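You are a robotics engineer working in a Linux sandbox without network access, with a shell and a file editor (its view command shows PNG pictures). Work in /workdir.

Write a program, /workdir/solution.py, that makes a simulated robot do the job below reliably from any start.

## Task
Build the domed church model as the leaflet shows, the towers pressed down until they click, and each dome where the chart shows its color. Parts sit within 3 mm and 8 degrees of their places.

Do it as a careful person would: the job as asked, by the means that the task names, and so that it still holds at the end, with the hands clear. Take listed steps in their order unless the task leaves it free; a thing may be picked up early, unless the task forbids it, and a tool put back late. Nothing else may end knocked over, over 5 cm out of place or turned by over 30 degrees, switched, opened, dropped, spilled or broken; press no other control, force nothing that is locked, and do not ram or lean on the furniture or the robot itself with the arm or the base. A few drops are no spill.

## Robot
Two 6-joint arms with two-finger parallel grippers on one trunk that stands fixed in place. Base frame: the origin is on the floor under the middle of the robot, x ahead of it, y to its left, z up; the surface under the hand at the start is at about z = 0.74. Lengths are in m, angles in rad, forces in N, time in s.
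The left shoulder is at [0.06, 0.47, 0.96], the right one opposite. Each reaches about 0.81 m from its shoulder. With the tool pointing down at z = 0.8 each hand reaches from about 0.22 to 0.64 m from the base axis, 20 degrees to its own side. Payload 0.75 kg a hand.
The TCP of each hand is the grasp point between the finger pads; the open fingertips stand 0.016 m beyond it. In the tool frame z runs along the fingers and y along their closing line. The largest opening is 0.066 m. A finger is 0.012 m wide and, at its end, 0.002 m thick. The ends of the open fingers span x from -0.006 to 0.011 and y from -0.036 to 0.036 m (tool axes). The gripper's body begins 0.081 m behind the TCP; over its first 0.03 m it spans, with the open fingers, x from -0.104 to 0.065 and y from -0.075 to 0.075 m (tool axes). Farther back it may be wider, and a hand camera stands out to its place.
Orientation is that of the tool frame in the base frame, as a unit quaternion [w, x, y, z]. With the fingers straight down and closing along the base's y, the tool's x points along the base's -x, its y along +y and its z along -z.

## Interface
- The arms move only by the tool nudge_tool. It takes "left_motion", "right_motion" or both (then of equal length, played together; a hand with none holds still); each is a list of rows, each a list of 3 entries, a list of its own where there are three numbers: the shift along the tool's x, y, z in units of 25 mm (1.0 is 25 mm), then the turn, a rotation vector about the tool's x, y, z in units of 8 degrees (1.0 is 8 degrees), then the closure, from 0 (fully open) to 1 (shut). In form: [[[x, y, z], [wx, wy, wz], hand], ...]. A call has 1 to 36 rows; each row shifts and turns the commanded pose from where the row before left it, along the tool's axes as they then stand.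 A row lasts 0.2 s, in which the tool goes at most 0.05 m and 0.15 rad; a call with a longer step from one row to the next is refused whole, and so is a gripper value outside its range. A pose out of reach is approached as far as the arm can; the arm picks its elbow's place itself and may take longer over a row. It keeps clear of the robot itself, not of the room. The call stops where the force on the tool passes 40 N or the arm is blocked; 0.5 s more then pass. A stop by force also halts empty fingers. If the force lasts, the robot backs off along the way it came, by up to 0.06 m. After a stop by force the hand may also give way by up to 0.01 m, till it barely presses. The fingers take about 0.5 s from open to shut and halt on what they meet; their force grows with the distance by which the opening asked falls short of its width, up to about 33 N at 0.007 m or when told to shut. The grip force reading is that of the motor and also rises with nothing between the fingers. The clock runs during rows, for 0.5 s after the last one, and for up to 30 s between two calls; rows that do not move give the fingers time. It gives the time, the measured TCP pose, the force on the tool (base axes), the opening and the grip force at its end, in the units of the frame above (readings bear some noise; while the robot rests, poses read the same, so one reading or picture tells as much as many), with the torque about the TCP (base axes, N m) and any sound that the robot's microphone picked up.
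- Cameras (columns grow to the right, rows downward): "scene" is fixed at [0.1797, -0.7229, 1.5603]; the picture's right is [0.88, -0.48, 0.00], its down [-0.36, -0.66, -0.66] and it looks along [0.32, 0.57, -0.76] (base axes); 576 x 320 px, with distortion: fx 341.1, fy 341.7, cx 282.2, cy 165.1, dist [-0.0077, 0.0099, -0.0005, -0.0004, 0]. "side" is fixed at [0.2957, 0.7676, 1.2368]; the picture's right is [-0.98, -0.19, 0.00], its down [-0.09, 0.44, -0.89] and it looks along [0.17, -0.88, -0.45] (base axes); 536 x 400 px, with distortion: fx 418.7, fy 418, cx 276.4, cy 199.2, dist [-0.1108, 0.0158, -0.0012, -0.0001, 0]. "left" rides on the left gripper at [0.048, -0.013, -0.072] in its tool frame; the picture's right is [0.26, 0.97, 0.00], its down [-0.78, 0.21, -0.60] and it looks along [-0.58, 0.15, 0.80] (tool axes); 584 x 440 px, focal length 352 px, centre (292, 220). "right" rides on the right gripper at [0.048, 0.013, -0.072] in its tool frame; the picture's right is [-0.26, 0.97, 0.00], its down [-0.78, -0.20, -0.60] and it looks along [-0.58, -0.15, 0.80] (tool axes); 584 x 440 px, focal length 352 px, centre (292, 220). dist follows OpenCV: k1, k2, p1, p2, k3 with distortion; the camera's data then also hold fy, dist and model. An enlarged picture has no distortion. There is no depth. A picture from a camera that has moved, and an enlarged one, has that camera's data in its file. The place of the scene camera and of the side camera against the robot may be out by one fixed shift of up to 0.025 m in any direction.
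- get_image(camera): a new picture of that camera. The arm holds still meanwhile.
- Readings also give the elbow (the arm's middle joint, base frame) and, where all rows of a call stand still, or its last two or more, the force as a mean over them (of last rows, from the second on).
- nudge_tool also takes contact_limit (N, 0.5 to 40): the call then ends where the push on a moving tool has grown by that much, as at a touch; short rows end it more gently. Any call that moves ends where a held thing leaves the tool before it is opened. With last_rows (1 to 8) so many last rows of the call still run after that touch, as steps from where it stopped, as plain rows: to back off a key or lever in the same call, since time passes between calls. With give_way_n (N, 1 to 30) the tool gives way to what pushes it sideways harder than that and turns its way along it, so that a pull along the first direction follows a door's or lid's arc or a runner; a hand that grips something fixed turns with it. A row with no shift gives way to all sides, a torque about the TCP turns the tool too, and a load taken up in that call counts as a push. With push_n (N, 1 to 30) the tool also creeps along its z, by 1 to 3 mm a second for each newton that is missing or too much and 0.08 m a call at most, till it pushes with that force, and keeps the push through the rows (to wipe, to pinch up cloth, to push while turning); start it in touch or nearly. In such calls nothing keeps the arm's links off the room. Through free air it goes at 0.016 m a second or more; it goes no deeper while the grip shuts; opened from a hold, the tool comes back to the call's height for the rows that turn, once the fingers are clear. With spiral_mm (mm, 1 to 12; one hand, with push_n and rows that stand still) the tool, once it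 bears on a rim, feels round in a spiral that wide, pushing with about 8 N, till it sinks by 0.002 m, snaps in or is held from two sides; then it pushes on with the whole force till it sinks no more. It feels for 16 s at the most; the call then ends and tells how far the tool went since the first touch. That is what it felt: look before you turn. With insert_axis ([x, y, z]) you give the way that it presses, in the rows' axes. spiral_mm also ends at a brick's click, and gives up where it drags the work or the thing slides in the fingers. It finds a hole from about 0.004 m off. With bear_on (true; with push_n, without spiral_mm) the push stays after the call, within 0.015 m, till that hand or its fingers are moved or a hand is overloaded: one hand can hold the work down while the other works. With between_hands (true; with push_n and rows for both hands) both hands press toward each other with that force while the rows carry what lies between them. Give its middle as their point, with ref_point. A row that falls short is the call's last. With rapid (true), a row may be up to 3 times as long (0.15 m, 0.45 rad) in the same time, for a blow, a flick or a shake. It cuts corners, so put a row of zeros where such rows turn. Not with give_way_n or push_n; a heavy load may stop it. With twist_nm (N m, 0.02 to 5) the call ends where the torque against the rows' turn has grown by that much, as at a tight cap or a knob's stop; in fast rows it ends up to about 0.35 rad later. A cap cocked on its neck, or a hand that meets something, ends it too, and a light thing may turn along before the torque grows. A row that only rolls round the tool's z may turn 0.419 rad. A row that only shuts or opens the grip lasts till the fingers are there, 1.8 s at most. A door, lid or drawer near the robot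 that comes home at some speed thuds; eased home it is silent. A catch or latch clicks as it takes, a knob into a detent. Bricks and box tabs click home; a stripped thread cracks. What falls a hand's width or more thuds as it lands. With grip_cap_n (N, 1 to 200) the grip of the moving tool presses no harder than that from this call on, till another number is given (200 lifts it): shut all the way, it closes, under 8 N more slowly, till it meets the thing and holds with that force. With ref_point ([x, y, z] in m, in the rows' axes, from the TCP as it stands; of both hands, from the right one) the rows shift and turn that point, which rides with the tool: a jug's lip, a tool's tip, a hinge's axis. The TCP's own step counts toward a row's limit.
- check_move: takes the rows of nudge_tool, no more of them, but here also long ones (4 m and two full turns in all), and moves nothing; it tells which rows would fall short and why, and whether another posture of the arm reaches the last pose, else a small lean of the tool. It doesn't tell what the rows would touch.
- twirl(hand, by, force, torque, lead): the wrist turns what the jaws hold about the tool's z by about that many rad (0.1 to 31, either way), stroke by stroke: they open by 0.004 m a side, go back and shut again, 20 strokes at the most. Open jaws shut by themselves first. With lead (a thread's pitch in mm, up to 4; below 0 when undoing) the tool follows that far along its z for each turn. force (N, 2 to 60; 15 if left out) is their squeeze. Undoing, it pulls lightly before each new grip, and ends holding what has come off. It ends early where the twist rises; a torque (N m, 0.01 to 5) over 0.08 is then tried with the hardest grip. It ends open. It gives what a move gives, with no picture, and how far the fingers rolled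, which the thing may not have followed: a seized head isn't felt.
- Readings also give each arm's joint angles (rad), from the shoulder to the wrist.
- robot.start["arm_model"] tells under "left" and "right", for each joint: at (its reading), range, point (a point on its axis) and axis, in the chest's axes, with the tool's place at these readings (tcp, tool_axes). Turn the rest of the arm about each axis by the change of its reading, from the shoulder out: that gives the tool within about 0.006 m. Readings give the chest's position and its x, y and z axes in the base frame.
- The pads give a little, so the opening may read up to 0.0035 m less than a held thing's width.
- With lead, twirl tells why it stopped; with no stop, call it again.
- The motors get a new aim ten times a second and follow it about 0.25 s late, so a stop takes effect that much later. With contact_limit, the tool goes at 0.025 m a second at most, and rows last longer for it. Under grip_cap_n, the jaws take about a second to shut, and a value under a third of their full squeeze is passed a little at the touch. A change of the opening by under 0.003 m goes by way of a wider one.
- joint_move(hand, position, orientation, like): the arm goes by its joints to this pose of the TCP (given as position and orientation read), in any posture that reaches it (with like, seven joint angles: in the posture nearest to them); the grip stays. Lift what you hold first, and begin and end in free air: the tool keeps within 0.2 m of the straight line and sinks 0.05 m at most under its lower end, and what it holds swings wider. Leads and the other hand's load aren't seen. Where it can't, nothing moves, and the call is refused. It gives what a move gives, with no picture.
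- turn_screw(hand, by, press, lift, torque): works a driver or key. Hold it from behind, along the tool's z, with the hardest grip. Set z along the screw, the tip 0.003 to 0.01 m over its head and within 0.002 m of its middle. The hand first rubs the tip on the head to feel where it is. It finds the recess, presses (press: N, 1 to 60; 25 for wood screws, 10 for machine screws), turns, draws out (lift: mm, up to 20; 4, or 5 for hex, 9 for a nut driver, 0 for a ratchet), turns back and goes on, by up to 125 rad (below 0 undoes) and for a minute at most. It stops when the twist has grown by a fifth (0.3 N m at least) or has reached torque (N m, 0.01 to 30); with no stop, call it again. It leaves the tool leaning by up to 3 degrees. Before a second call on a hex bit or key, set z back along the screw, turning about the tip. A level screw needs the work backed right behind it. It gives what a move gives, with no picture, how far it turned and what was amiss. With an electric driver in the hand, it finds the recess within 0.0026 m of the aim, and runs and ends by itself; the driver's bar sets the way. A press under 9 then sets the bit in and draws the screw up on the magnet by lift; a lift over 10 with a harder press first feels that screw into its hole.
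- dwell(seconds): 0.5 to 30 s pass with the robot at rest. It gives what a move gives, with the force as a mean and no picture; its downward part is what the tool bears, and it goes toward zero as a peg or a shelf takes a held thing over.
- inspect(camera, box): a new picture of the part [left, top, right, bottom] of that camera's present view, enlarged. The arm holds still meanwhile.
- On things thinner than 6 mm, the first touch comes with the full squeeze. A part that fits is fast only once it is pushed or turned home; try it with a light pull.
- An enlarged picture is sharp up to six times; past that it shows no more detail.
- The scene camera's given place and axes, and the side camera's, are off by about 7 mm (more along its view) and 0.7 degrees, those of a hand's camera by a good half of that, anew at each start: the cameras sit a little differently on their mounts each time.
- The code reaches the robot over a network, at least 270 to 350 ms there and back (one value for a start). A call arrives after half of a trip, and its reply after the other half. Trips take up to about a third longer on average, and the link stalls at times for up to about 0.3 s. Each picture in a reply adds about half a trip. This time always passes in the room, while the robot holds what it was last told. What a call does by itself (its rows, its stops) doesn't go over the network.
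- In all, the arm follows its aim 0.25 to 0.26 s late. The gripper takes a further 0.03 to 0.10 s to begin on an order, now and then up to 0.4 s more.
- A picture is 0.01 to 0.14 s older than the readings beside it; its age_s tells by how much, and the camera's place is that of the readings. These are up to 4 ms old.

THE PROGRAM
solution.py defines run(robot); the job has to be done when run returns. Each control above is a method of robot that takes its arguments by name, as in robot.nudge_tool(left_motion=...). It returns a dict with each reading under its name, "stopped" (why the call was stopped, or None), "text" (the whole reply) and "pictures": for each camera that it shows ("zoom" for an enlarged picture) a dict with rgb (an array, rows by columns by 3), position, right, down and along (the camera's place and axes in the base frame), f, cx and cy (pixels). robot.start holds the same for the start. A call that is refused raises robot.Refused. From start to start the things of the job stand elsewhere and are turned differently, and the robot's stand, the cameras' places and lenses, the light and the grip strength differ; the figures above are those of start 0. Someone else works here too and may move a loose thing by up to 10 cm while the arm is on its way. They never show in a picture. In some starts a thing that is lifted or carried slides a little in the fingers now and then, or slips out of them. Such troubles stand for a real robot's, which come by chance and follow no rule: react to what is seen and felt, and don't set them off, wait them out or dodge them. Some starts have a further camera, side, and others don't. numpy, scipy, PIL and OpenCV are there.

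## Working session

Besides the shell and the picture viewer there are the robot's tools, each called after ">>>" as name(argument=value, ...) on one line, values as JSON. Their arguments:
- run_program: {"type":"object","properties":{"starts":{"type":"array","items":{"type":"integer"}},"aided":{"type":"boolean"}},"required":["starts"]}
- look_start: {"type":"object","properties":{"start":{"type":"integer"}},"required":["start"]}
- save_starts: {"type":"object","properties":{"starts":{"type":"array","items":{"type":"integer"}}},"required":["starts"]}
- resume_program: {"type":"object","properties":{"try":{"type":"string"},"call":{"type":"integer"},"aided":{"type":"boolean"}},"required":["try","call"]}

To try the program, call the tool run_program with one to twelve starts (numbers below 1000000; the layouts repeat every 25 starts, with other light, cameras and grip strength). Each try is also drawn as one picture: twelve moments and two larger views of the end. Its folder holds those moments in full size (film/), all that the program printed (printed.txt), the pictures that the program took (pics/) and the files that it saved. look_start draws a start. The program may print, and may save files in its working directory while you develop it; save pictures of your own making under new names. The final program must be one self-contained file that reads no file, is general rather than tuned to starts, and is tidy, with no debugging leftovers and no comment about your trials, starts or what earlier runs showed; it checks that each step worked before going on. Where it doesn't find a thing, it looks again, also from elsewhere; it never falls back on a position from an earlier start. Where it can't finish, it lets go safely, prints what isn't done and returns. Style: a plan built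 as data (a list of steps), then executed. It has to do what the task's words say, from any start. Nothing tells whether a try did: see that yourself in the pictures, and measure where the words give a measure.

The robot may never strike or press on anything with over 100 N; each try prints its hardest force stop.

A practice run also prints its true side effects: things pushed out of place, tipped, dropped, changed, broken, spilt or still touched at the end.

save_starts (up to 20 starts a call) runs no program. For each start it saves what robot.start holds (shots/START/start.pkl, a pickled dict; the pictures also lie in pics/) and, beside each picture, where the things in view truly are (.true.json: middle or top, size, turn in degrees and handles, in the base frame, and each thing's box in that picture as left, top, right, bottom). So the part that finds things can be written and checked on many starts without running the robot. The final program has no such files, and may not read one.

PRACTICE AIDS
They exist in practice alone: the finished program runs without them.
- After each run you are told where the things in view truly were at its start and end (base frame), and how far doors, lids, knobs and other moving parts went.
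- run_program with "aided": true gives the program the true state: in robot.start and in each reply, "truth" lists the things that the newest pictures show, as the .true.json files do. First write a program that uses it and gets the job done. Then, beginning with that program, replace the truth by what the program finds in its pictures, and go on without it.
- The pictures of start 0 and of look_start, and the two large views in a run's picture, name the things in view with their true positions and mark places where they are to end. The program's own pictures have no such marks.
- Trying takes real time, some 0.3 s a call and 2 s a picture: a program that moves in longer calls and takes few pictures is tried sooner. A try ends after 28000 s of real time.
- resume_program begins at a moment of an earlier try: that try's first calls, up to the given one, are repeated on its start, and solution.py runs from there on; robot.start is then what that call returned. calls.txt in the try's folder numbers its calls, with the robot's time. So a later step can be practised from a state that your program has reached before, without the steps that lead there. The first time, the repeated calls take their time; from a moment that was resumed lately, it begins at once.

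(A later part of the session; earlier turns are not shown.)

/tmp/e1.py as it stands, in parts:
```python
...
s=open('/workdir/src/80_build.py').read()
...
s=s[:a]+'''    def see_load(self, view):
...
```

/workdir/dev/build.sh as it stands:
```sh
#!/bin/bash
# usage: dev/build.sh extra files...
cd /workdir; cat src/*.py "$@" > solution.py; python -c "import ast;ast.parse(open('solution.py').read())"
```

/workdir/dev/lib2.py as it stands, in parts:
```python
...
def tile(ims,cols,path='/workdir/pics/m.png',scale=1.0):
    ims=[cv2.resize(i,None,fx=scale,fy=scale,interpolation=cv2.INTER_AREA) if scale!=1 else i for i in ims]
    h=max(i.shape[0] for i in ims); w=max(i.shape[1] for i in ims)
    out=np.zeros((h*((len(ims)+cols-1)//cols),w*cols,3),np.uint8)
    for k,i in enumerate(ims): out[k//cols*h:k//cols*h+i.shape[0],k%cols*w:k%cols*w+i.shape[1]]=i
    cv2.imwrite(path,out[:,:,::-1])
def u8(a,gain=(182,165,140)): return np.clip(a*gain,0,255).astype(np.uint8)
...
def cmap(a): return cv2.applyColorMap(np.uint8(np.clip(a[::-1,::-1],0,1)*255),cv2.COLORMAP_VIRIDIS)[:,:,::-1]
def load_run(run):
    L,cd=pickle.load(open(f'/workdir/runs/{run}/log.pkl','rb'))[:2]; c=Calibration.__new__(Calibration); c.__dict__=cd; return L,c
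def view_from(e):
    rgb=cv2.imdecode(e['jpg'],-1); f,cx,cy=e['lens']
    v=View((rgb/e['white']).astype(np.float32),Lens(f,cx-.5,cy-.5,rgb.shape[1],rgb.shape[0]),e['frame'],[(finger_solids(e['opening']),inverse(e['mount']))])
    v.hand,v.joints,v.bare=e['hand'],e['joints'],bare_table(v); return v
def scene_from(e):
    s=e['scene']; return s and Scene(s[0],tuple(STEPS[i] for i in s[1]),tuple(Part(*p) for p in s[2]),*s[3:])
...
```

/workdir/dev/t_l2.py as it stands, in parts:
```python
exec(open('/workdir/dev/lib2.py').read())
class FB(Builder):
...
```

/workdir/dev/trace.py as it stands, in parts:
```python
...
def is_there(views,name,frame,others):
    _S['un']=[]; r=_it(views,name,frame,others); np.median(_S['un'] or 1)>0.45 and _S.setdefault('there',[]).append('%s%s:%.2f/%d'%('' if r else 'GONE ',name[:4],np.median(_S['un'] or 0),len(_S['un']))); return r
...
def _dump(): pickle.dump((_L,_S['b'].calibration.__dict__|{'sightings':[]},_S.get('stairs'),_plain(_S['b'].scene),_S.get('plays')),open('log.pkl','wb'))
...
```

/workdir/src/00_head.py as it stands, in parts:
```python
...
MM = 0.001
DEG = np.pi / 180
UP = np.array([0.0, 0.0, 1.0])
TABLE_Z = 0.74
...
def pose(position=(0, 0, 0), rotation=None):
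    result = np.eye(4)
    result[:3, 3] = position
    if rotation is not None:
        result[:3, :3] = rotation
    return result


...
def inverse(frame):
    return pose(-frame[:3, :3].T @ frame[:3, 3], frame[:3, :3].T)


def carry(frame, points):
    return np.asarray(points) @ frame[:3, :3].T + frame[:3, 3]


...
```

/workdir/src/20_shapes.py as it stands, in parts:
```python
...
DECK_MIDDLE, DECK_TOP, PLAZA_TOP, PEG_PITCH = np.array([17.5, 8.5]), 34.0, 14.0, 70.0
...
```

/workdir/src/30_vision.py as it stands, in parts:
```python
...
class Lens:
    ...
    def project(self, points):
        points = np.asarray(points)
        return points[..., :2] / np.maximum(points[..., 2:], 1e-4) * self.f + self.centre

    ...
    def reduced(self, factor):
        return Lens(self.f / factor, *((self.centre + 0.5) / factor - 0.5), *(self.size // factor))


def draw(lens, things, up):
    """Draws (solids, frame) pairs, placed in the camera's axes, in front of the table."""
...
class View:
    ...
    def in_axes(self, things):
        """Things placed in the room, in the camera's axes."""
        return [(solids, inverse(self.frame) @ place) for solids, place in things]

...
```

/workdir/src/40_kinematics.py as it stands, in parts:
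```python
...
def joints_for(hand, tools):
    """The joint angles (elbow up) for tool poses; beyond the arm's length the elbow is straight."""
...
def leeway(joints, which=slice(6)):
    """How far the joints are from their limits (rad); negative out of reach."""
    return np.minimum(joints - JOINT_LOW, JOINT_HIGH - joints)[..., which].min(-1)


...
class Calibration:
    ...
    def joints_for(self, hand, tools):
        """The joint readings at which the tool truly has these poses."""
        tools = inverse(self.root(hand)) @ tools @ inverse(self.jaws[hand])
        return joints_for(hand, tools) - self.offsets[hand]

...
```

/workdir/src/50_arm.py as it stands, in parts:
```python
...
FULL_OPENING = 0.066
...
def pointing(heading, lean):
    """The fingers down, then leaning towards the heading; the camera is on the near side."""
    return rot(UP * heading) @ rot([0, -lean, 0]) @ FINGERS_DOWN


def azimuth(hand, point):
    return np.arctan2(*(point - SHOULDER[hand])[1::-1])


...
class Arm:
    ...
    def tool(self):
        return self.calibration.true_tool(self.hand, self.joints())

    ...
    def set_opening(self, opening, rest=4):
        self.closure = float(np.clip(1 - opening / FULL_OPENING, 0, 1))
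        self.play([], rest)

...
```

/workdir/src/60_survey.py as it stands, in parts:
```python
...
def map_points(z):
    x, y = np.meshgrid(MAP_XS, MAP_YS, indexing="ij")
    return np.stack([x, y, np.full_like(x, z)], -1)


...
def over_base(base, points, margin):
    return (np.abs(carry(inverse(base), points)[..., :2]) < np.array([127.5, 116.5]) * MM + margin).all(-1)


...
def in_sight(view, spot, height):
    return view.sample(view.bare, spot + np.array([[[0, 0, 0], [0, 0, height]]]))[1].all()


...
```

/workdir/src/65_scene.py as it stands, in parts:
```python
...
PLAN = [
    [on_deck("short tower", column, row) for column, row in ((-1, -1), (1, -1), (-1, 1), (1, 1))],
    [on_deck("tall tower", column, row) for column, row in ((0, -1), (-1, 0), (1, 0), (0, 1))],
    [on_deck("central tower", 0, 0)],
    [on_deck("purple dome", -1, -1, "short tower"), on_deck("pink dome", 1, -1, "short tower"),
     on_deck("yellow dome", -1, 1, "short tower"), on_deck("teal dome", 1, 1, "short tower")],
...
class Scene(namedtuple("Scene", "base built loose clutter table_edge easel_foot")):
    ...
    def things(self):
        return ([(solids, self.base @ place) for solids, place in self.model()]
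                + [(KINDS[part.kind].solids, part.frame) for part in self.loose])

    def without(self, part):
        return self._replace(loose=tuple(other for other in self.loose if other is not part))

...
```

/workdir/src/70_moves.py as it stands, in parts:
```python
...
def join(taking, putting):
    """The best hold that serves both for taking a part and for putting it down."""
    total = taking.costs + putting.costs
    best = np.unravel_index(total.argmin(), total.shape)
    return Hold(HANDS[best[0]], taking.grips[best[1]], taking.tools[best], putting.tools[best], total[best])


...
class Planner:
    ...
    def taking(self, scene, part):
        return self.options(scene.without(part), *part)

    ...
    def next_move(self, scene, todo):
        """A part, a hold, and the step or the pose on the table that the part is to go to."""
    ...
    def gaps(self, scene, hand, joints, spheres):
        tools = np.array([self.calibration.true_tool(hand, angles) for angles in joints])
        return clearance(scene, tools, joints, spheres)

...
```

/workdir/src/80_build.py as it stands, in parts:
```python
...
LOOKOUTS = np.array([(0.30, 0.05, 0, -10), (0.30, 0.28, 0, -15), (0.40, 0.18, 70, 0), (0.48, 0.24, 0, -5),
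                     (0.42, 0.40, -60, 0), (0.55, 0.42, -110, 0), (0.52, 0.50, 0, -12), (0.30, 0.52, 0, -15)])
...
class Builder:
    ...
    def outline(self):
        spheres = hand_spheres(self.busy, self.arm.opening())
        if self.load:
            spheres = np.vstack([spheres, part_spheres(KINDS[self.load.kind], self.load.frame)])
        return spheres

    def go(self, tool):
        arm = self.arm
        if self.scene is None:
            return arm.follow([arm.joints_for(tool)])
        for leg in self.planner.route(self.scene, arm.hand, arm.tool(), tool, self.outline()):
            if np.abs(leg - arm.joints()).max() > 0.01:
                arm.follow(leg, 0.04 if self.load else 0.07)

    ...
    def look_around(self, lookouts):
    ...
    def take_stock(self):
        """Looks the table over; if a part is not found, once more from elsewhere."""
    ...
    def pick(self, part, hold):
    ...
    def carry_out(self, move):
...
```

>>> run_program(starts=[41,42,44,47,48,34,37,43,45,49], aided=true)

```text
start 41: the program ran to its end; ended at 2674 s after 1312 calls; force stops 0; side effects: none; picture: runs/040_start41/film.png
truly, at the start (base frame, m): church model base middle [0.465, -0.07, 0.763], turned -90.0 degrees; small dome middle [0.396, -0.351, 0.766], turned -23.0 degrees; small dome middle [0.57, 0.24, 0.766], turned -28.0 degrees; small dome middle [0.508, -0.275, 0.766], turned -92.0 degrees; small dome middle [0.622, 0.092, 0.766], turned 143.0 degrees; large dome middle [0.61, 0.159, 0.77], turned -15.0 degrees; large dome middle [0.293, -0.095, 0.77], turned 112.0 degrees; large dome middle [0.399, 0.279, 0.77], turned 145.0 degrees; large dome middle [0.276, -0.178, 0.77], turned 8.0 degrees; tent spire middle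 [0.678, -0.138, 0.773], turned 149.0 degrees; top dome middle [0.456, -0.236, 0.763], turned -137.0 degrees; model tree middle [0.296, 0.049, 0.762], turned 177.0 degrees; short tower middle [0.3, -0.006, 0.767], turned 174.0 degrees; short tower middle [0.521, -0.347, 0.767], turned 133.0 degrees; short tower middle [0.416, 0.355, 0.767], turned -176.0 degrees; short tower middle [0.564, -0.288, 0.767], turned 27.0 degrees
truly, at the end (base frame, m): church model base middle [0.465, -0.07, 0.763], turned -90.0 degrees; small dome middle [0.543, -0.018, 0.846], turned 15.0 degrees; small dome middle [0.543, -0.158, 0.846], turned -87.0 degrees; small dome middle [0.403, -0.017, 0.846], turned -58.0 degrees; small dome middle [0.403, -0.157, 0.846], turned 90.0 degrees; large dome middle [0.543, -0.088, 0.872], turned -74.0 degrees; large dome middle [0.474, -0.018, 0.872], turned 117.0 degrees; large dome middle [0.473, -0.158, 0.872], turned 108.0 degrees; large dome middle [0.403, -0.088, 0.872], turned 10.0 degrees; tent spire middle [0.473, -0.088, 0.892], turned 138.0 degrees; top dome middle [0.474, -0.088, 0.939], turned 141.0 degrees; model tree middle [0.373, 0.034, 0.776], turned -174.0 degrees; short tower middle [0.403, -0.158, 0.802], turned 90.0 degrees; short tower middle [0.543, -0.018, 0.802], turned 135.0 degrees; short tower middle [0.403, -0.018, 0.802], turned 135.0 degrees; short tower middle [0.543, -0.158, 0.802], turned 45.0 degrees
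built; 20; pics; 173; real 2255s cpu 107s mem 308;  112 TROUBLE the short tower is not where it was #16 scores [0.0, 0.0, 0.0]; The model is built.

start 42: the program ran to its end; ended at 2376 s after 1129 calls; force stops 0; side effects: none; picture: runs/040_start42/film.png
truly, at the start (base frame, m): church model base middle [0.517, -0.051, 0.763], turned 93.0 degrees; small dome middle [0.349, -0.303, 0.766], turned 122.0 degrees; small dome middle [0.493, 0.275, 0.766], turned -11.0 degrees; small dome middle [0.327, -0.456, 0.766], turned -171.0 degrees; small dome middle [0.593, 0.24, 0.766], turned 171.0 degrees; large dome middle [0.504, 0.177, 0.77], turned 43.0 degrees; large dome middle [0.407, -0.475, 0.77], turned -116.0 degrees; large dome middle [0.57, 0.177, 0.77], turned -164.0 degrees; large dome middle [0.307, -0.137, 0.77], turned 135.0 degrees; tent spire middle [0.63, -0.422, 0.773], turned 138.0 degrees; top dome middle [0.337, -0.206, 0.763], turned 58.0 degrees; model tree middle [0.345, -0.016, 0.762], turned -58.0 degrees; short tower middle [0.475, 0.375, 0.767], turned 102.0 degrees; short tower middle [0.444, -0.414, 0.767], turned -10.0 degrees; short tower middle [0.443, 0.239, 0.767], turned 85.0 degrees; short tower middle [0.573, -0.337, 0.767], turned 23.0 degrees
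truly, at the end (base frame, m): church model base middle [0.517, -0.051, 0.763], turned 93.0 degrees; small dome middle [0.442, -0.107, 0.846], turned 130.0 degrees; small dome middle [0.434, 0.032, 0.846], turned -45.0 degrees; small dome middle [0.581, -0.1, 0.846], turned -100.0 degrees; small dome middle [0.574, 0.04, 0.846], turned -163.0 degrees; large dome middle [0.438, -0.037, 0.872], turned 16.0 degrees; large dome middle [0.512, -0.103, 0.872], turned -80.0 degrees; large dome middle [0.504, 0.036, 0.872], turned 177.0 degrees; large dome middle [0.578, -0.03, 0.872], turned 83.0 degrees; tent spire middle [0.508, -0.033, 0.892], turned 138.0 degrees; top dome middle [0.508, -0.034, 0.939], turned 24.0 degrees; model tree middle [0.615, -0.15, 0.776], turned -46.0 degrees; short tower middle [0.574, 0.04, 0.802], turned 47.0 degrees; short tower middle [0.582, -0.1, 0.802], turned -42.0 degrees; short tower middle [0.434, 0.033, 0.802], turned 48.0 degrees; short tower middle [0.442, -0.107, 0.802], turned 48.0 degrees
built; 20; pics; 143; real 1982s cpu 74s mem 305; The model is built.

start 44: the program ran to its end; ended at 2853 s after 1349 calls; force stops 0; side effects: none; picture: runs/040_start44/film.png
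truly, at the start (base frame, m): church model base middle [0.49, -0.032, 0.763], turned -89.0 degrees; small dome middle [0.574, -0.278, 0.766], turned 122.0 degrees; small dome middle [0.471, 0.132, 0.766], turned -178.0 degrees; small dome middle [0.514, -0.197, 0.766], turned -102.0 degrees; small dome middle [0.326, -0.182, 0.766], turned 94.0 degrees; large dome middle [0.506, 0.442, 0.77], turned -121.0 degrees; large dome middle [0.583, -0.218, 0.77], turned 29.0 degrees; large dome middle [0.339, 0.246, 0.77], turned 140.0 degrees; large dome middle [0.332, -0.024, 0.77], turned -172.0 degrees; tent spire middle [0.299, -0.242, 0.773], turned 157.0 degrees; top dome middle [0.486, -0.296, 0.763], turned -38.0 degrees; model tree middle [0.355, 0.31, 0.762], turned 62.0 degrees; short tower middle [0.471, 0.292, 0.767], turned 20.0 degrees; short tower middle [0.427, -0.383, 0.767], turned -157.0 degrees; short tower middle [0.536, 0.33, 0.767], turned -178.0 degrees; short tower middle [0.541, -0.365, 0.767], turned -103.0 degrees
truly, at the end (base frame, m): church model base middle [0.491, -0.032, 0.763], turned -89.0 degrees; small dome middle [0.568, 0.022, 0.846], turned -180.0 degrees; small dome middle [0.571, -0.117, 0.846], turned 179.0 degrees; small dome middle [0.428, 0.02, 0.846], turned -94.0 degrees; small dome middle [0.431, -0.12, 0.846], turned 91.0 degrees; large dome middle [0.569, -0.048, 0.872], turned 149.0 degrees; large dome middle [0.498, 0.021, 0.872], turned 56.0 degrees; large dome middle [0.501, -0.119, 0.872], turned 118.0 degrees; large dome middle [0.429, -0.05, 0.872], turned -115.0 degrees; tent spire middle [0.499, -0.049, 0.892], turned -179.0 degrees; top dome middle [0.499, -0.049, 0.939], turned -31.0 degrees; model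 tree middle [0.397, 0.071, 0.776], turned 42.0 degrees; short tower middle [0.568, 0.022, 0.802], turned 46.0 degrees; short tower middle [0.431, -0.12, 0.802], turned -134.0 degrees; short tower middle [0.428, 0.02, 0.802], turned 136.0 degrees; short tower middle [0.571, -0.118, 0.802], turned -134.0 degrees
built; 20; pics; 176; real 2380s cpu 110s mem 309;  257 TROUBLE the short tower is not where it was #22 scores [0.0, 0.0, 0.0]; The model is built.

start 47: the program ran to its end; ended at 2500 s after 1213 calls; force stops 0; side effects: none; picture: runs/040_start47/film.png
truly, at the start (base frame, m): church model base middle [0.479, -0.009, 0.763], turned -87.0 degrees; small dome middle [0.459, -0.385, 0.766], turned 145.0 degrees; small dome middle [0.339, 0.171, 0.766], turned -58.0 degrees; small dome middle [0.661, -0.175, 0.766], turned 139.0 degrees; small dome middle [0.43, 0.306, 0.766], turned 82.0 degrees; large dome middle [0.517, 0.437, 0.77], turned 145.0 degrees; large dome middle [0.305, 0.005, 0.77], turned 72.0 degrees; large dome middle [0.548, 0.177, 0.77], turned -52.0 degrees; large dome middle [0.623, -0.316, 0.77], turned -127.0 degrees; tent spire middle [0.375, -0.246, 0.773], turned 41.0 degrees; top dome middle [0.431, -0.275, 0.763], turned 158.0 degrees; model tree middle [0.408, 0.388, 0.762], turned 161.0 degrees; short tower middle [0.636, 0.159, 0.767], turned 176.0 degrees; short tower middle [0.535, -0.291, 0.767], turned -16.0 degrees; short tower middle [0.547, 0.31, 0.767], turned -86.0 degrees; short tower middle [0.399, -0.336, 0.767], turned -110.0 degrees
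truly, at the end (base frame, m): church model base middle [0.479, -0.009, 0.763], turned -87.0 degrees; small dome middle [0.555, 0.047, 0.846], turned -145.0 degrees; small dome middle [0.562, -0.092, 0.846], turned -85.0 degrees; small dome middle [0.415, 0.041, 0.846], turned 176.0 degrees; small dome middle [0.422, -0.099, 0.846], turned 18.0 degrees; large dome middle [0.558, -0.023, 0.872], turned 118.0 degrees; large dome middle [0.485, 0.044, 0.872], turned 81.0 degrees; large dome middle [0.492, -0.096, 0.872], turned -99.0 degrees; large dome middle [0.419, -0.029, 0.872], turned -85.0 degrees; tent spire middle [0.489, -0.026, 0.892], turned 48.0 degrees; top dome middle [0.489, -0.026, 0.939], turned 149.0 degrees; model tree middle [0.383, 0.091, 0.776], turned 124.0 degrees; short tower middle [0.555, 0.047, 0.802], turned -177.0 degrees; short tower middle [0.562, -0.093, 0.802], turned 47.0 degrees; short tower middle [0.415, 0.041, 0.802], turned -132.0 degrees; short tower middle [0.422, -0.099, 0.802], turned -88.0 degrees
built; 20; pics; 151; real 2136s cpu 93s mem 309; The model is built.

start 48: the program ran to its end; ended at 2458 s after 1174 calls; force stops 0; side effects: none; picture: runs/040_start48/film.png
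truly, at the start (base frame, m): church model base middle [0.466, 0.04, 0.763], turned -90.0 degrees; small dome middle [0.278, -0.236, 0.766], turned -145.0 degrees; small dome middle [0.309, -0.007, 0.766], turned -27.0 degrees; small dome middle [0.611, -0.13, 0.766], turned 110.0 degrees; small dome middle [0.36, 0.382, 0.766], turned 145.0 degrees; large dome middle [0.585, 0.249, 0.77], turned -3.0 degrees; large dome middle [0.406, -0.153, 0.77], turned -140.0 degrees; large dome middle [0.609, 0.396, 0.77], turned 180.0 degrees; large dome middle [0.339, -0.363, 0.77], turned -11.0 degrees; tent spire middle [0.275, -0.132, 0.773], turned -5.0 degrees; top dome middle [0.615, -0.351, 0.763], turned -78.0 degrees; model tree middle [0.449, 0.401, 0.762], turned 172.0 degrees; short tower middle [0.534, 0.341, 0.767], turned 18.0 degrees; short tower middle [0.279, -0.314, 0.767], turned 75.0 degrees; short tower middle [0.298, 0.105, 0.767], turned -96.0 degrees; short tower middle [0.555, -0.163, 0.767], turned 134.0 degrees
truly, at the end (base frame, m): church model base middle [0.467, 0.04, 0.763], turned -90.0 degrees; small dome middle [0.545, 0.092, 0.846], turned -108.0 degrees; small dome middle [0.545, -0.048, 0.846], turned -50.0 degrees; small dome middle [0.405, 0.092, 0.846], turned 131.0 degrees; small dome middle [0.405, -0.048, 0.846], turned 142.0 degrees; large dome middle [0.545, 0.022, 0.872], turned -14.0 degrees; large dome middle [0.475, 0.092, 0.872], turned -6.0 degrees; large dome middle [0.475, -0.048, 0.872], turned 139.0 degrees; large dome middle [0.405, 0.022, 0.872], turned 43.0 degrees; tent spire middle [0.475, 0.022, 0.892], turned -1.0 degrees; top dome middle [0.475, 0.022, 0.939], turned -26.0 degrees; model tree middle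 [0.375, 0.144, 0.776], turned 120.0 degrees; short tower middle [0.545, 0.092, 0.802], turned 1.0 degrees; short tower middle [0.405, -0.048, 0.802], turned 135.0 degrees; short tower middle [0.405, 0.092, 0.802], turned -91.0 degrees; short tower middle [0.545, -0.048, 0.802], turned 136.0 degrees
built; 20; pics; 161; real 2045s cpu 85s mem 307;  317 TROUBLE the short tower is not where it was #27 scores [0.0, 0.0, 0.0]; The model is built.

start 34: the program ran to its end; ended at 2690 s after 1306 calls; force stops 0; side effects: none; picture: runs/040_start34/film.png
truly, at the start (base frame, m): church model base middle [0.573, -0.011, 0.763], turned 177.0 degrees; small dome middle [0.364, -0.324, 0.766], turned -40.0 degrees; small dome middle [0.539, 0.313, 0.766], turned 156.0 degrees; small dome middle [0.638, -0.179, 0.766], turned -170.0 degrees; small dome middle [0.358, 0.053, 0.766], turned 44.0 degrees; large dome middle [0.435, 0.465, 0.77], turned 87.0 degrees; large dome middle [0.358, -0.223, 0.77], turned 37.0 degrees; large dome middle [0.321, 0.147, 0.77], turned -170.0 degrees; large dome middle [0.565, -0.369, 0.77], turned -25.0 degrees; tent spire middle [0.451, -0.27, 0.773], turned -143.0 degrees; top dome middle [0.698, -0.238, 0.763], turned 20.0 degrees; model tree middle [0.4, 0.317, 0.762], turned 160.0 degrees; short tower middle [0.379, 0.377, 0.767], turned 55.0 degrees; short tower middle [0.301, -0.112, 0.767], turned 75.0 degrees; short tower middle [0.694, 0.186, 0.767], turned 39.0 degrees; short tower middle [0.495, -0.173, 0.767], turned -47.0 degrees
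truly, at the end (base frame, m): church model base middle [0.572, -0.011, 0.763], turned 177.0 degrees; small dome middle [0.62, -0.092, 0.846], turned -68.0 degrees; small dome middle [0.481, -0.084, 0.846], turned 87.0 degrees; small dome middle [0.628, 0.047, 0.846], turned -154.0 degrees; small dome middle [0.488, 0.055, 0.846], turned 50.0 degrees; large dome middle [0.551, -0.088, 0.872], turned -15.0 degrees; large dome middle [0.624, -0.022, 0.872], turned -3.0 degrees; large dome middle [0.485, -0.015, 0.872], turned 148.0 degrees; large dome middle [0.558, 0.052, 0.872], turned 40.0 degrees; tent spire middle [0.555, -0.018, 0.892], turned -138.0 degrees; top dome middle [0.555, -0.018, 0.939], turned 50.0 degrees; model tree middle [0.682, 0.074, 0.776], turned 170.0 degrees; short tower middle [0.488, 0.055, 0.802], turned 42.0 degrees; short tower middle [0.628, 0.048, 0.802], turned 132.0 degrees; short tower middle [0.62, -0.092, 0.802], turned -3.0 degrees; short tower middle [0.481, -0.084, 0.802], turned -4.0 degrees
built; 20; pics; 155; real 2219s cpu 83s mem 312; The model is built.

start 37: the program ran to its end; ended at 3048 s after 1518 calls; force stops 0; side effects: none; picture: runs/040_start37/film.png
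truly, at the start (base frame, m): church model base middle [0.466, -0.108, 0.763], turned -84.0 degrees; small dome middle [0.28, -0.417, 0.766], turned -65.0 degrees; small dome middle [0.507, 0.192, 0.766], turned 6.0 degrees; small dome middle [0.343, -0.406, 0.766], turned -43.0 degrees; small dome middle [0.35, 0.222, 0.766], turned -161.0 degrees; large dome middle [0.521, 0.302, 0.77], turned 29.0 degrees; large dome middle [0.436, -0.451, 0.77], turned -21.0 degrees; large dome middle [0.503, 0.098, 0.77], turned -116.0 degrees; large dome middle [0.6, -0.408, 0.77], turned 78.0 degrees; tent spire middle [0.284, -0.205, 0.773], turned 33.0 degrees; top dome middle [0.309, -0.314, 0.763], turned -33.0 degrees; model tree middle [0.64, 0.141, 0.762], turned -47.0 degrees; short tower middle [0.332, 0.128, 0.767], turned -163.0 degrees; short tower middle [0.645, -0.035, 0.767], turned -165.0 degrees; short tower middle [0.441, 0.275, 0.767], turned -100.0 degrees; short tower middle [0.647, -0.135, 0.767], turned 160.0 degrees
truly, at the end (base frame, m): church model base middle [0.466, -0.108, 0.763], turned -84.0 degrees; small dome middle [0.539, -0.047, 0.846], turned 24.0 degrees; small dome middle [0.554, -0.187, 0.846], turned -26.0 degrees; small dome middle [0.4, -0.063, 0.846], turned -17.0 degrees; small dome middle [0.415, -0.202, 0.846], turned 126.0 degrees; large dome middle [0.546, -0.117, 0.872], turned -38.0 degrees; large dome middle [0.469, -0.055, 0.872], turned 42.0 degrees; large dome middle [0.484, -0.194, 0.872], turned -143.0 degrees; large dome middle [0.407, -0.132, 0.872], turned 70.0 degrees; tent spire middle [0.477, -0.125, 0.892], turned 6.0 degrees; top dome middle [0.477, -0.125, 0.939], turned -17.0 degrees; model tree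 middle [0.364, -0.014, 0.776], turned -74.0 degrees; short tower middle [0.4, -0.063, 0.802], turned -174.0 degrees; short tower middle [0.415, -0.202, 0.802], turned -173.0 degrees; short tower middle [0.554, -0.187, 0.802], turned -84.0 degrees; short tower middle [0.539, -0.048, 0.802], turned 140.0 degrees
built; 20; pics; 196; real 2564s cpu 112s mem 309;  679 TROUBLE the tall tower is not held as it should be #43 scores [0.4, 0.;  684 TROUBLE stopped in row 7 (left hand): the held thing left the tool; th; 2129 TROUBLE stopped in row 16 (right hand): the held thing left the tool; ; The model is built.

start 43: the program ran to its end; ended at 2509 s after 1220 calls; force stops 0; side effects: none; picture: runs/040_start43/film.png
truly, at the start (base frame, m): church model base middle [0.51, -0.021, 0.763], turned 176.0 degrees; small dome middle [0.601, -0.381, 0.766], turned -24.0 degrees; small dome middle [0.279, 0.218, 0.766], turned 98.0 degrees; small dome middle [0.298, -0.14, 0.766], turned -138.0 degrees; small dome middle [0.537, 0.316, 0.766], turned 8.0 degrees; large dome middle [0.301, 0.02, 0.77], turned -82.0 degrees; large dome middle [0.457, -0.237, 0.77], turned -95.0 degrees; large dome middle [0.583, 0.37, 0.77], turned -78.0 degrees; large dome middle [0.276, -0.204, 0.77], turned 175.0 degrees; tent spire middle [0.537, -0.421, 0.773], turned -60.0 degrees; top dome middle [0.475, -0.386, 0.763], turned -130.0 degrees; model tree middle [0.324, 0.277, 0.762], turned 27.0 degrees; short tower middle [0.417, 0.184, 0.767], turned 119.0 degrees; short tower middle [0.377, -0.213, 0.767], turned 0.0 degrees; short tower middle [0.298, 0.133, 0.767], turned 96.0 degrees; short tower middle [0.394, -0.315, 0.767], turned -124.0 degrees
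truly, at the end (base frame, m): church model base middle [0.51, -0.021, 0.763], turned 176.0 degrees; small dome middle [0.558, -0.103, 0.846], turned -1.0 degrees; small dome middle [0.418, -0.093, 0.846], turned 70.0 degrees; small dome middle [0.567, 0.037, 0.846], turned -113.0 degrees; small dome middle [0.427, 0.046, 0.846], turned -29.0 degrees; large dome middle [0.488, -0.098, 0.872], turned -117.0 degrees; large dome middle [0.562, -0.033, 0.872], turned -63.0 degrees; large dome middle [0.423, -0.023, 0.872], turned -122.0 degrees; large dome middle [0.497, 0.041, 0.872], turned -146.0 degrees; tent spire middle [0.492, -0.028, 0.892], turned -4.0 degrees; top dome middle [0.493, -0.028, 0.939], turned -65.0 degrees; model tree middle [0.621, 0.063, 0.776], turned 31.0 degrees; short tower middle [0.567, 0.037, 0.802], turned 86.0 degrees; short tower middle [0.558, -0.103, 0.802], turned -4.0 degrees; short tower middle [0.427, 0.046, 0.802], turned 86.0 degrees; short tower middle [0.418, -0.093, 0.802], turned -94.0 degrees
built; 20; pics; 162; real 2120s cpu 80s mem 309; 1835 TROUBLE the red dome is not held as it should be #108 scores [0.15, 0.; The model is built.

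start 45: the program ran to its end; ended at 2784 s after 1370 calls; force stops 0; side effects: none; picture: runs/040_start45/film.png
truly, at the start (base frame, m): church model base middle [0.585, -0.099, 0.763], turned 91.0 degrees; small dome middle [0.439, -0.432, 0.766], turned -109.0 degrees; small dome middle [0.626, 0.248, 0.766], turned -134.0 degrees; small dome middle [0.4, -0.38, 0.766], turned -93.0 degrees; small dome middle [0.351, -0.013, 0.766], turned -17.0 degrees; large dome middle [0.576, 0.07, 0.77], turned -94.0 degrees; large dome middle [0.336, -0.143, 0.77], turned 162.0 degrees; large dome middle [0.425, 0.113, 0.77], turned -65.0 degrees; large dome middle [0.317, -0.442, 0.77], turned -145.0 degrees; tent spire middle [0.409, -0.324, 0.773], turned -77.0 degrees; top dome middle [0.676, -0.284, 0.763], turned -25.0 degrees; model tree middle [0.544, 0.13, 0.762], turned -7.0 degrees; short tower middle [0.401, -0.117, 0.767], turned 55.0 degrees; short tower middle [0.552, -0.366, 0.767], turned 103.0 degrees; short tower middle [0.42, 0.035, 0.767], turned -34.0 degrees; short tower middle [0.58, -0.434, 0.767], turned -53.0 degrees
truly, at the end (base frame, m): church model base middle [0.585, -0.099, 0.763], turned 91.0 degrees; small dome middle [0.508, -0.153, 0.846], turned -83.0 degrees; small dome middle [0.505, -0.013, 0.846], turned -159.0 degrees; small dome middle [0.648, -0.15, 0.846], turned -90.0 degrees; small dome middle [0.645, -0.01, 0.846], turned 25.0 degrees; large dome middle [0.506, -0.083, 0.872], turned -150.0 degrees; large dome middle [0.578, -0.152, 0.872], turned 157.0 degrees; large dome middle [0.575, -0.011, 0.872], turned -87.0 degrees; large dome middle [0.646, -0.08, 0.872], turned -179.0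 degrees; tent spire middle [0.577, -0.081, 0.892], turned -45.0 degrees; top dome middle [0.576, -0.082, 0.939], turned -6.0 degrees; model tree middle [0.679, -0.201, 0.776], turned -54.0 degrees; short tower middle [0.508, -0.153, 0.802], turned 47.0 degrees; short tower middle [0.645, -0.01, 0.802], turned -134.0 degrees; short tower middle [0.648, -0.15, 0.802], turned -89.0 degrees; short tower middle [0.505, -0.013, 0.802], turned 1.0 degrees
built; 20; pics; 162; real 2367s cpu 88s mem 306; The model is built.

start 49: the program ran to its end; ended at 3759 s after 1423 calls; force stops 0; side effects: none; picture: runs/040_start49/film.png
truly, at the start (base frame, m): church model base middle [0.517, -0.061, 0.763], turned -90.0 degrees; small dome middle [0.705, -0.142, 0.766], turned 144.0 degrees; small dome middle [0.47, -0.256, 0.766], turned -31.0 degrees; small dome middle [0.413, -0.226, 0.766], turned -33.0 degrees; large dome middle [0.449, 0.342, 0.77], turned 135.0 degrees; large dome middle [0.317, -0.083, 0.77], turned 76.0 degrees; large dome middle [0.49, 0.177, 0.77], turned 170.0 degrees; large dome middle [0.337, 0.006, 0.77], turned 55.0 degrees; tent spire middle [0.41, -0.291, 0.773], turned -128.0 degrees; top dome middle [0.551, -0.29, 0.763], turned -95.0 degrees; model tree middle [0.403, 0.174, 0.762], turned 174.0 degrees; short tower middle [0.341, 0.079, 0.767], turned 18.0 degrees; short tower middle [0.504, -0.364, 0.767], turned -98.0 degrees; short tower middle [0.665, 0.049, 0.767], turned 2.0 degrees; short tower middle [0.527, -0.47, 0.767], turned -145.0 degrees; tall tower middle [0.586, 0.348, 0.778], turned -113.0 degrees
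truly, at the end (base frame, m): church model base middle [0.517, -0.061, 0.763], turned -90.0 degrees; small dome middle [0.705, -0.142, 0.766], turned 144.0 degrees; small dome middle [0.519, 0.387, 0.766], turned 125.0 degrees; small dome middle [0.47, -0.256, 0.766], turned -31.0 degrees; small dome middle [0.413, -0.226, 0.766], turned -33.0 degrees; large dome middle [0.449, 0.342, 0.77], turned 135.0 degrees; large dome middle [0.317, -0.083, 0.77], turned 76.0 degrees; large dome middle [0.49, 0.177, 0.77], turned 170.0 degrees; large dome middle [0.337, 0.006, 0.77], turned 55.0 degrees; tent spire middle [0.41, -0.291, 0.773], turned -128.0 degrees; top dome middle [0.551, -0.29, 0.763], turned -95.0 degrees; model tree middle [0.403, 0.174, 0.762], turned 174.0 degrees; short tower middle [0.341, 0.079, 0.767], turned 18.0 degrees; short tower middle [0.504, -0.364, 0.767], turned -98.0 degrees; short tower middle [0.466, -0.124, 0.788], turned 51.0 degrees; short tower middle [0.527, -0.47, 0.767], turned -145.0 degrees
built; 0; pics; 498; real 2748s cpu 137s mem 379;  159 TROUBLE stopped in row 24 (left hand): the held thing left the tool; t;  386 TROUBLE a short tower is not in sight #49 scores [0.58, 0.55, 0.57] u ;  625 TROUBLE a short tower is not in sight #81 scores [0.57, 0.54, 0.56] u ;  857 TROUBLE a short tower is not in sight #113 scores [0.57, 0.53, 0.57] u; 1093 TROUBLE a short tower is not in sight #145 scores [0.57, 0.53, 0.59] u; 1334 TROUBLE a short tower is not in sight #177 scores [0.58, 0.53, 0.59] u; Not done, or not seen to be: short tower, short tower, short tower, short tower, tall tower, tall to
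```

```bash
cd /workdir; head -14 runs/040_start49/trace.txt | cut -c1-200; python dev/stat.py 040; python - <<'E'
exec(open('/workdir/dev/lib2.py').read())
L,c=load_run('040_start49')
ims=[]
for e in L[18:50]:
    v=view_from(e)
    if in_sight(v,np.array([.466,-.124,.774]),0.03):
        p=v.lens.project(carry(inverse(v.frame),np.array([.49,-.08,.78]))).astype(int)
        im=u8(v.colour); x,y=np.clip(p-(150,120),0,(284,200)); im=np.ascontiguousarray(im[y:y+240,x:x+300][::-1,::-1]); cv2.putText(im,str(e['n']),(5,20),0,0.7,(255,0,0),2); ims.append(im)
print(len(ims)); tile(ims[:12],6)
E
```

```text
  92 STOCK #15 base [521. -64.] -90 0 built 20 loose [] missing [] 4 clutter
  92 PICK short tower  [670.  46.] left TIP lean 50/0 (50/0) cost 4.4
 129   #16 part (-2.4 -0.0 0.6|-0.1 -0.0 -0.5) s0.59 u0.13
 139   #17 part (0.4 -0.8 0.1|-0.2 -0.2 -0.2) s0.39 u0.31
 146     descend n6 land r-0.9 t0.8 | end r-0.9 t0.8 z0.5 | free 1.6 F0.9
 149     w6.0
 151 SET DOWN [ 351. -160.] 
 159     RE-AIM (-97.8 -32.1 17.4|-2.7 -0.9 -6.5)
 159 TROUBLE stopped in row 24 (left hand): the held thing left the tool; the commanded pose is now the #17 scores [0.39, 0.38, 0.38] u [0.3100000023841858] tool [ 427. -103.  888.] w0.2
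Setback: stopped in row 24 (left hand): the held thing left the tool; the commanded pose is now the measured one
 386 STOCK #49 base [520. -64.] -90 0 built 19 loose [] missing ['short tower'] 7 clutter
 386 TROUBLE a short tower is not in sight #49 scores [0.58, 0.55, 0.57] u [1.1799999475479126] tool [ 330.  -99. 1049.] w66.0
Setback: a short tower is not in sight
 625 STOCK #81 base [520. -64.] -90 0 built 19 loose [] missing ['short tower'] 7 clutter
short tries [(1, 32), (2, 4)] | picks [(0, 3), (1, 30), (2, 9), (3, 1), (4, 1)]
     mounted: s min 0.25 u max 0.51 xy max 0.8 z -0.1..1.7 (med 0.7) tilt med 1.1 max 2.1
tall tries [(1, 35), (2, 1)] | picks [(1, 36), (2, 5), (3, 1)]
     mounted: s min 0.28 u max 0.42 xy max 0.4 z 0.0..0.7 (med 0.2) tilt med 0.2 max 0.5
central tries [(1, 8), (3, 1)] | picks [(1, 13), (2, 1)]
     mounted: s min 0.27 u max 0.41 xy max 0.4 z -1.0..-0.5 (med -0.8) tilt med 0.2 max 0.3
small tries [(1, 34), (2, 2)] | picks [(1, 40), (2, 8), (3, 1)]
     mounted: s min 0.08 u max 0.57 xy max 2.9 z -1.0..3.0 (med 0.5) tilt med 1.3 max 4.0
large tries [(0, 1), (1, 30), (2, 6)] | picks [(1, 40), (2, 7), (3, 3)]
     mounted: s min 0.10 u max 0.52 xy max 2.2 z -1.4..3.1 (med 1.1) tilt med 1.6 max 2.7
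tent tries [(1, 9)] | picks [(1, 7), (2, 2)]
     mounted: s min 0.23 u max 0.33 xy max 0.4 z -0.6..0.5 (med 0.0) tilt med 0.8 max 1.3
tree tries [(1, 8), (2, 1)] | picks [(1, 8), (2, 2)]
     mounted: s min 0.29 u max 0.19 xy max 1.6 z 1.6..2.7 (med 2.0) tilt med 1.3 max 2.9
gold tries [(1, 9)] | picks [(1, 9)]
     mounted: s min 0.20 u max 0.32 xy max 1.3 z -0.8..0.1 (med -0.4) tilt med 0.9 max 2.6
11
```

View /workdir/pics/m.png

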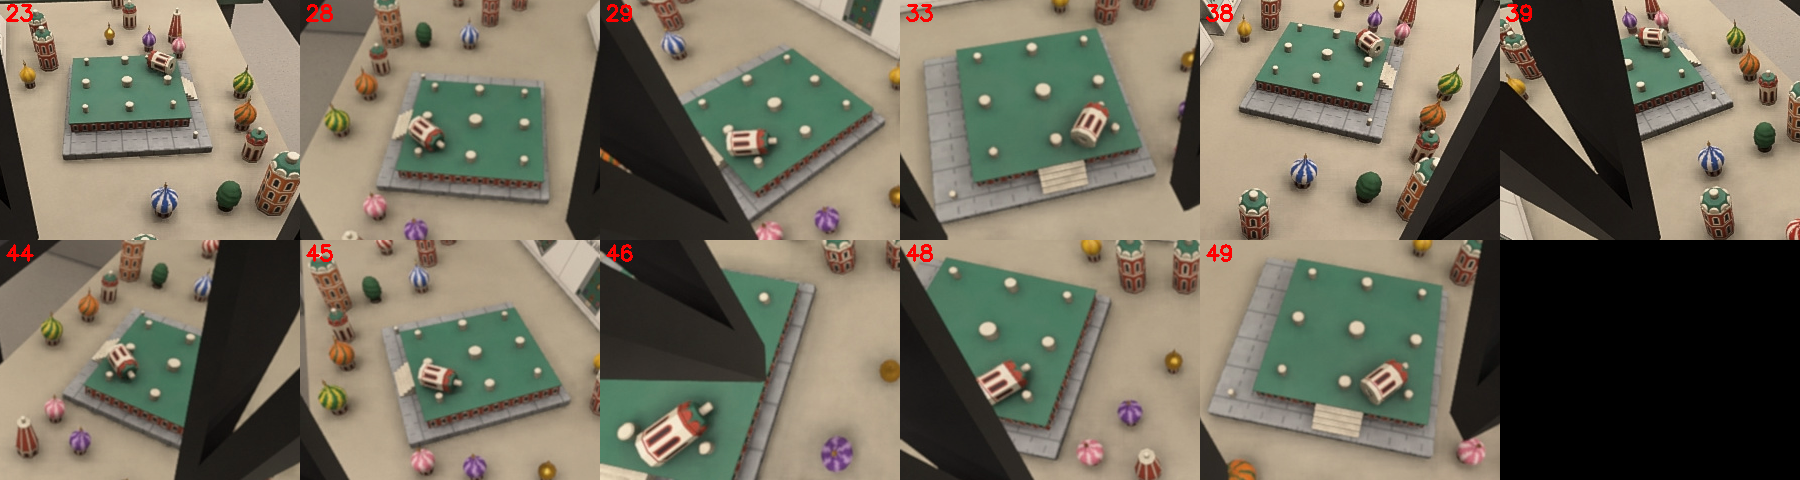

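```bash
cd /workdir; cat > dev/t_s1.py <<'E'
exec(open('/workdir/dev/lib2.py').read())
def tint(colour):
    colour=np.log(cv2.GaussianBlur(colour,(0,0),1.3)+0.05)
    return colour@np.float32([[1,-1,0],[0,-1,1],[0.05,0.1,0.05]]).T
def oddness(view,things):
    lens=view.lens.reduced(2)
    d=draw(lens,view.in_axes(things)+view.foreground,view.frame[2,:3])
    seen,drawn=tint(cv2.resize(view.colour,tuple(lens.size),interpolation=cv2.INTER_AREA)),tint(d.colour)
    k=np.ones((3,3))
    odd=np.maximum(seen-cv2.dilate(drawn,k),cv2.erode(drawn,k)-seen).clip(0)
    return np.clip(np.linalg.norm(odd,axis=2)/0.25,0,1),d,lens
def floor_map(base):
    p=map_points(TABLE_Z); w=carry(inverse(base),p)[...,:2]/MM
    p[...,2]+=np.where((np.abs(w-DECK_MIDDLE)<97).all(-1),DECK_TOP,PLAZA_TOP*over_base(base,p,0))*MM
    return p
def stray_map(views,scene):
    p=floor_map(scene.base)+UP*0.015; votes=0; n=0; ims=[]
    for v in views:
        odd,d,lens=oddness(v,scene.things())
        q=carry(inverse(v.frame),p); px=lens.project(q).astype('f4')
        free=cv2.remap(cv2.erode(np.float32(np.minimum(d.depth,9)),np.ones((3,3))),px,None,cv2.INTER_NEAREST)>q[...,2]
        free&=q[...,2]>0
        votes=votes+free*cv2.remap(odd,px,None,cv2.INTER_LINEAR); n=n+free; ims.append(odd)
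    return votes/(n+1),n,p,ims
if __name__=='__main__':
  out=[]
  for a in sys.argv[1:]:
    run,n=a.split(':'); L,c=load_run(run); n=int(n) if int(n)>0 else len(L)-1
    V=[view_from(e) for e in L[n-15:n+1]]; sc=scene_from(L[n]); 
    if len(sc.built)<20: sc=sc._replace(loose=tuple(p for p in sc.loose if is_there(V,*p,sc.without(p).things())))
    t=time.time(); m,cnt,p,ims=stray_map(V,sc); m=cv2.GaussianBlur(np.float32(m),(0,0),1.5); ob=over_base(sc.base,p,0.03)
    i,j=np.unravel_index((m*ob).argmax(),m.shape); print(a,'%.1fs'%(time.time()-t),p[i,j],m[i,j])
    ii,jj=np.nonzero(ob); s=np.s_[ii.min():ii.max(),jj.min():jj.max()]
    out+=[cv2.resize(np.ascontiguousarray(cmap(x[s])),(292,292),interpolation=0) for x in (m,cnt/10)]
    k=np.argsort([np.linalg.norm(v.frame[:3,3]-sc.base[:3,3]) for v in V if 1])
    k=[i for i in k if in_sight(V[i],sc.base[:3,3],0.05)][:2]
    for i in k: out+=[cv2.resize(u8(V[i].colour),(292,220))[::-1,::-1],cmap(ims[i])]
  tile(out,6)
E
python dev/t_s1.py 040_start49:33 040_start42:0 040_start45:0 040_start37:0
```

```text
040_start49:33 0.4s [ 0.476 -0.126  0.789] 0.824101
040_start42:0 0.4s [ 0.572 -0.058  0.789] 0.2791408
040_start45:0 0.3s [ 0.628 -0.058  0.789] 0.3052284
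040_start37:0 0.3s [ 0.42  -0.158  0.789] 0.28022316
```

View /workdir/pics/m.png

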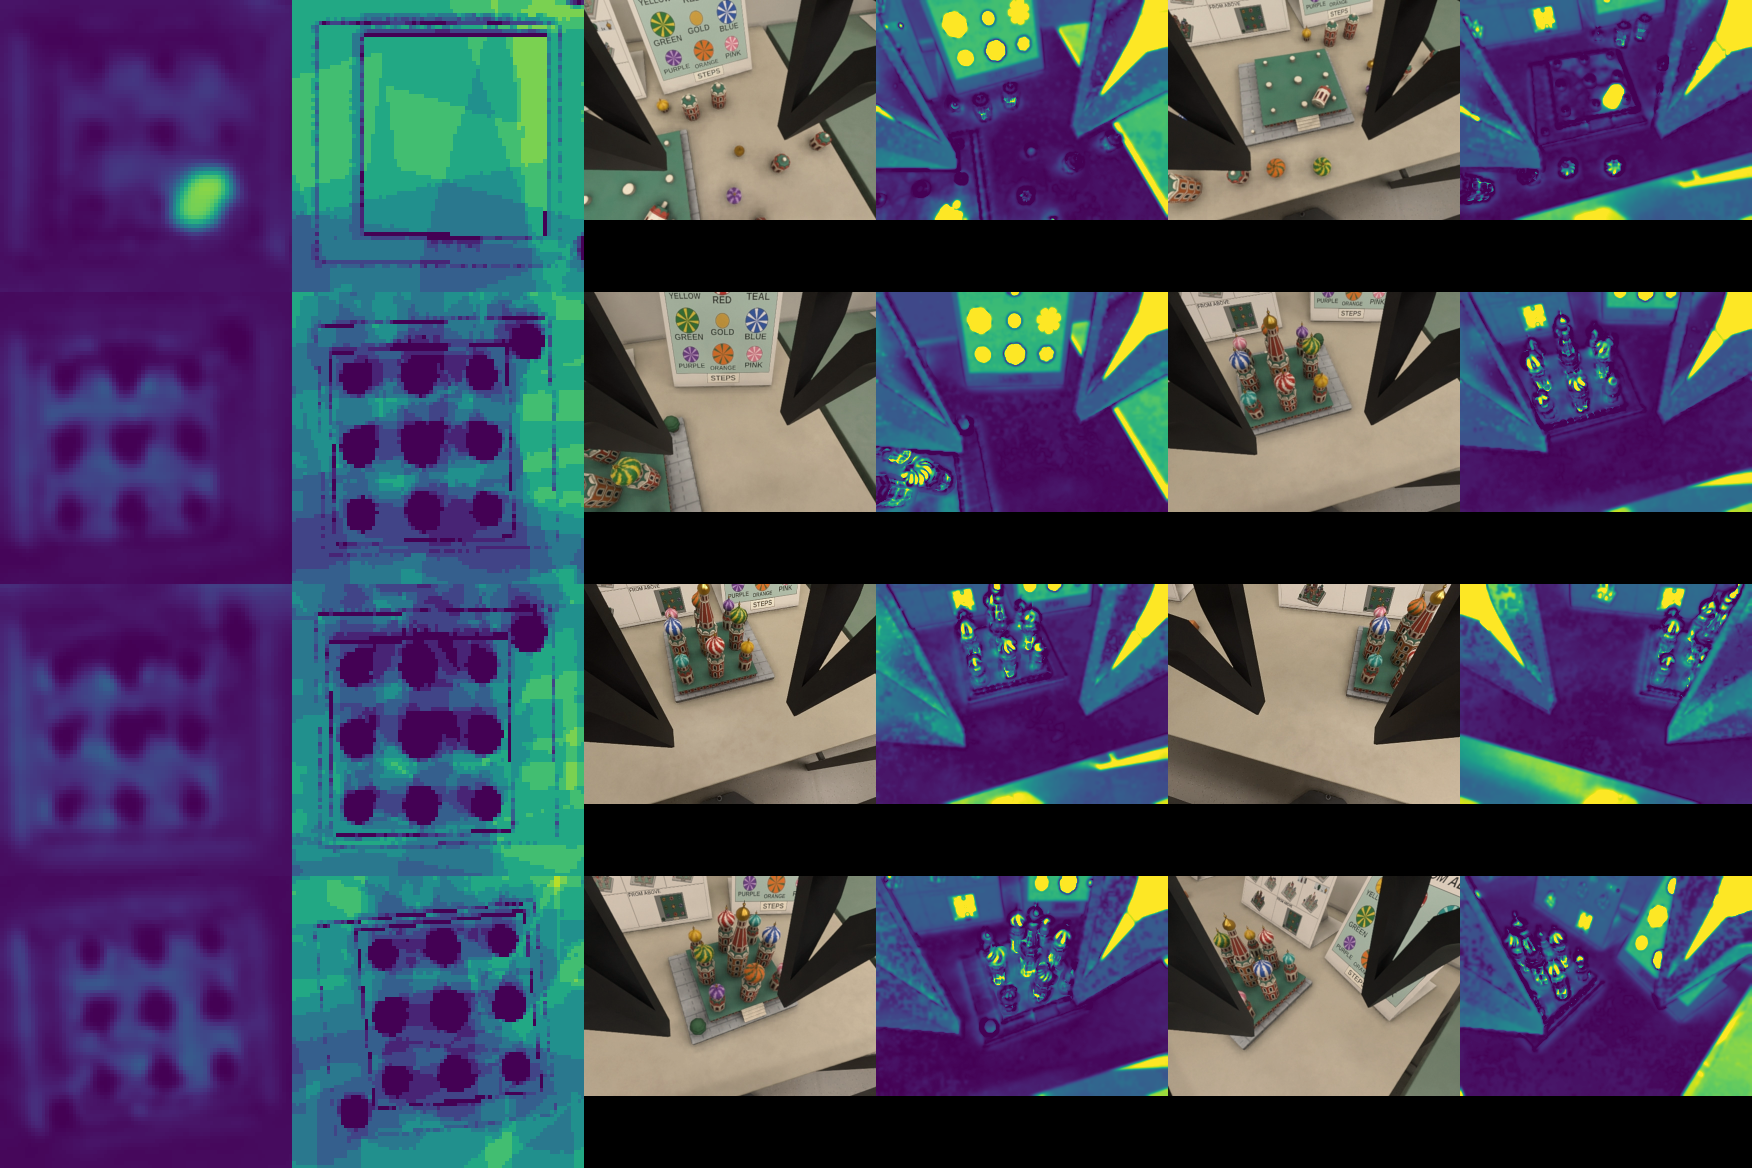

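```bash
cd /workdir; cat > dev/exp3.py <<'E'

# ---- experiment: release parts over the base (development only)
def _drop(b,rng):
    arm=b.arm; tool=arm.tool(); sph=b.outline()
    for _ in range(200):
        xy=carry(b.scene.base,np.r_[DECK_MIDDLE*MM+rng.uniform(-0.11,0.11,2),0])
        R=pointing(azimuth(b.busy,xy),rng.uniform(0,25)*DEG)
        for z in np.arange(0.8,1.08,0.005):
            T=pose(np.r_[xy[:2],z],R); j=b.calibration.joints_for(b.busy,T)
            if leeway(j)>0.02 and b.planner.gaps(b.scene,b.busy,j[None],sph)[0]>0.035: break
        else: continue
        if z<0.99:
            b.go(T); print('DROP',b.load.kind,(T[:3,3]/MM).round()); b.load=None; arm.set_opening(FULL_OPENING,rest=8); return
def _work(self):
    rng=np.random.default_rng(int(abs(self.arms['left'].reply['left_position'][0])*1e4)+int(abs(self.arms['right'].reply['right_position'][1])*1e4))
    if not hasattr(self,'n0'): self.n0=int(rng.choice([3,6,8,9,9,9,10,11,12,13,14,15,16])); self.fake=[]
    self.take_stock()
    while len(self.fake)<3:
        todo=next(t for t in ([s for s in st if s not in self.scene.built and s not in self.fake] for st in PLAN) if t)
        if len(self.scene.built)<self.n0: self.carry_out(self.planner.next_move(self.scene,todo)); continue
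        parts=[(self.planner.taking(self.scene,p),p) for p in self.scene.loose if p.kind in [s.kind for s in todo]]
        o,p=min(parts,key=lambda x:x[0].costs.min()); self.fake.append(next(s for s in todo if s.kind==p.kind))
        self.pick(p,join(o,o)); _drop(self,rng); self.attempt=None
        self.look_around(LOOKOUTS); print('SURVEY',_S['n']); _dump()
Builder.work=_work
MOST_SETBACKS=4
E
dev/build.sh dev/exp3.py dev/trace.py
```

```text
(no output)
```

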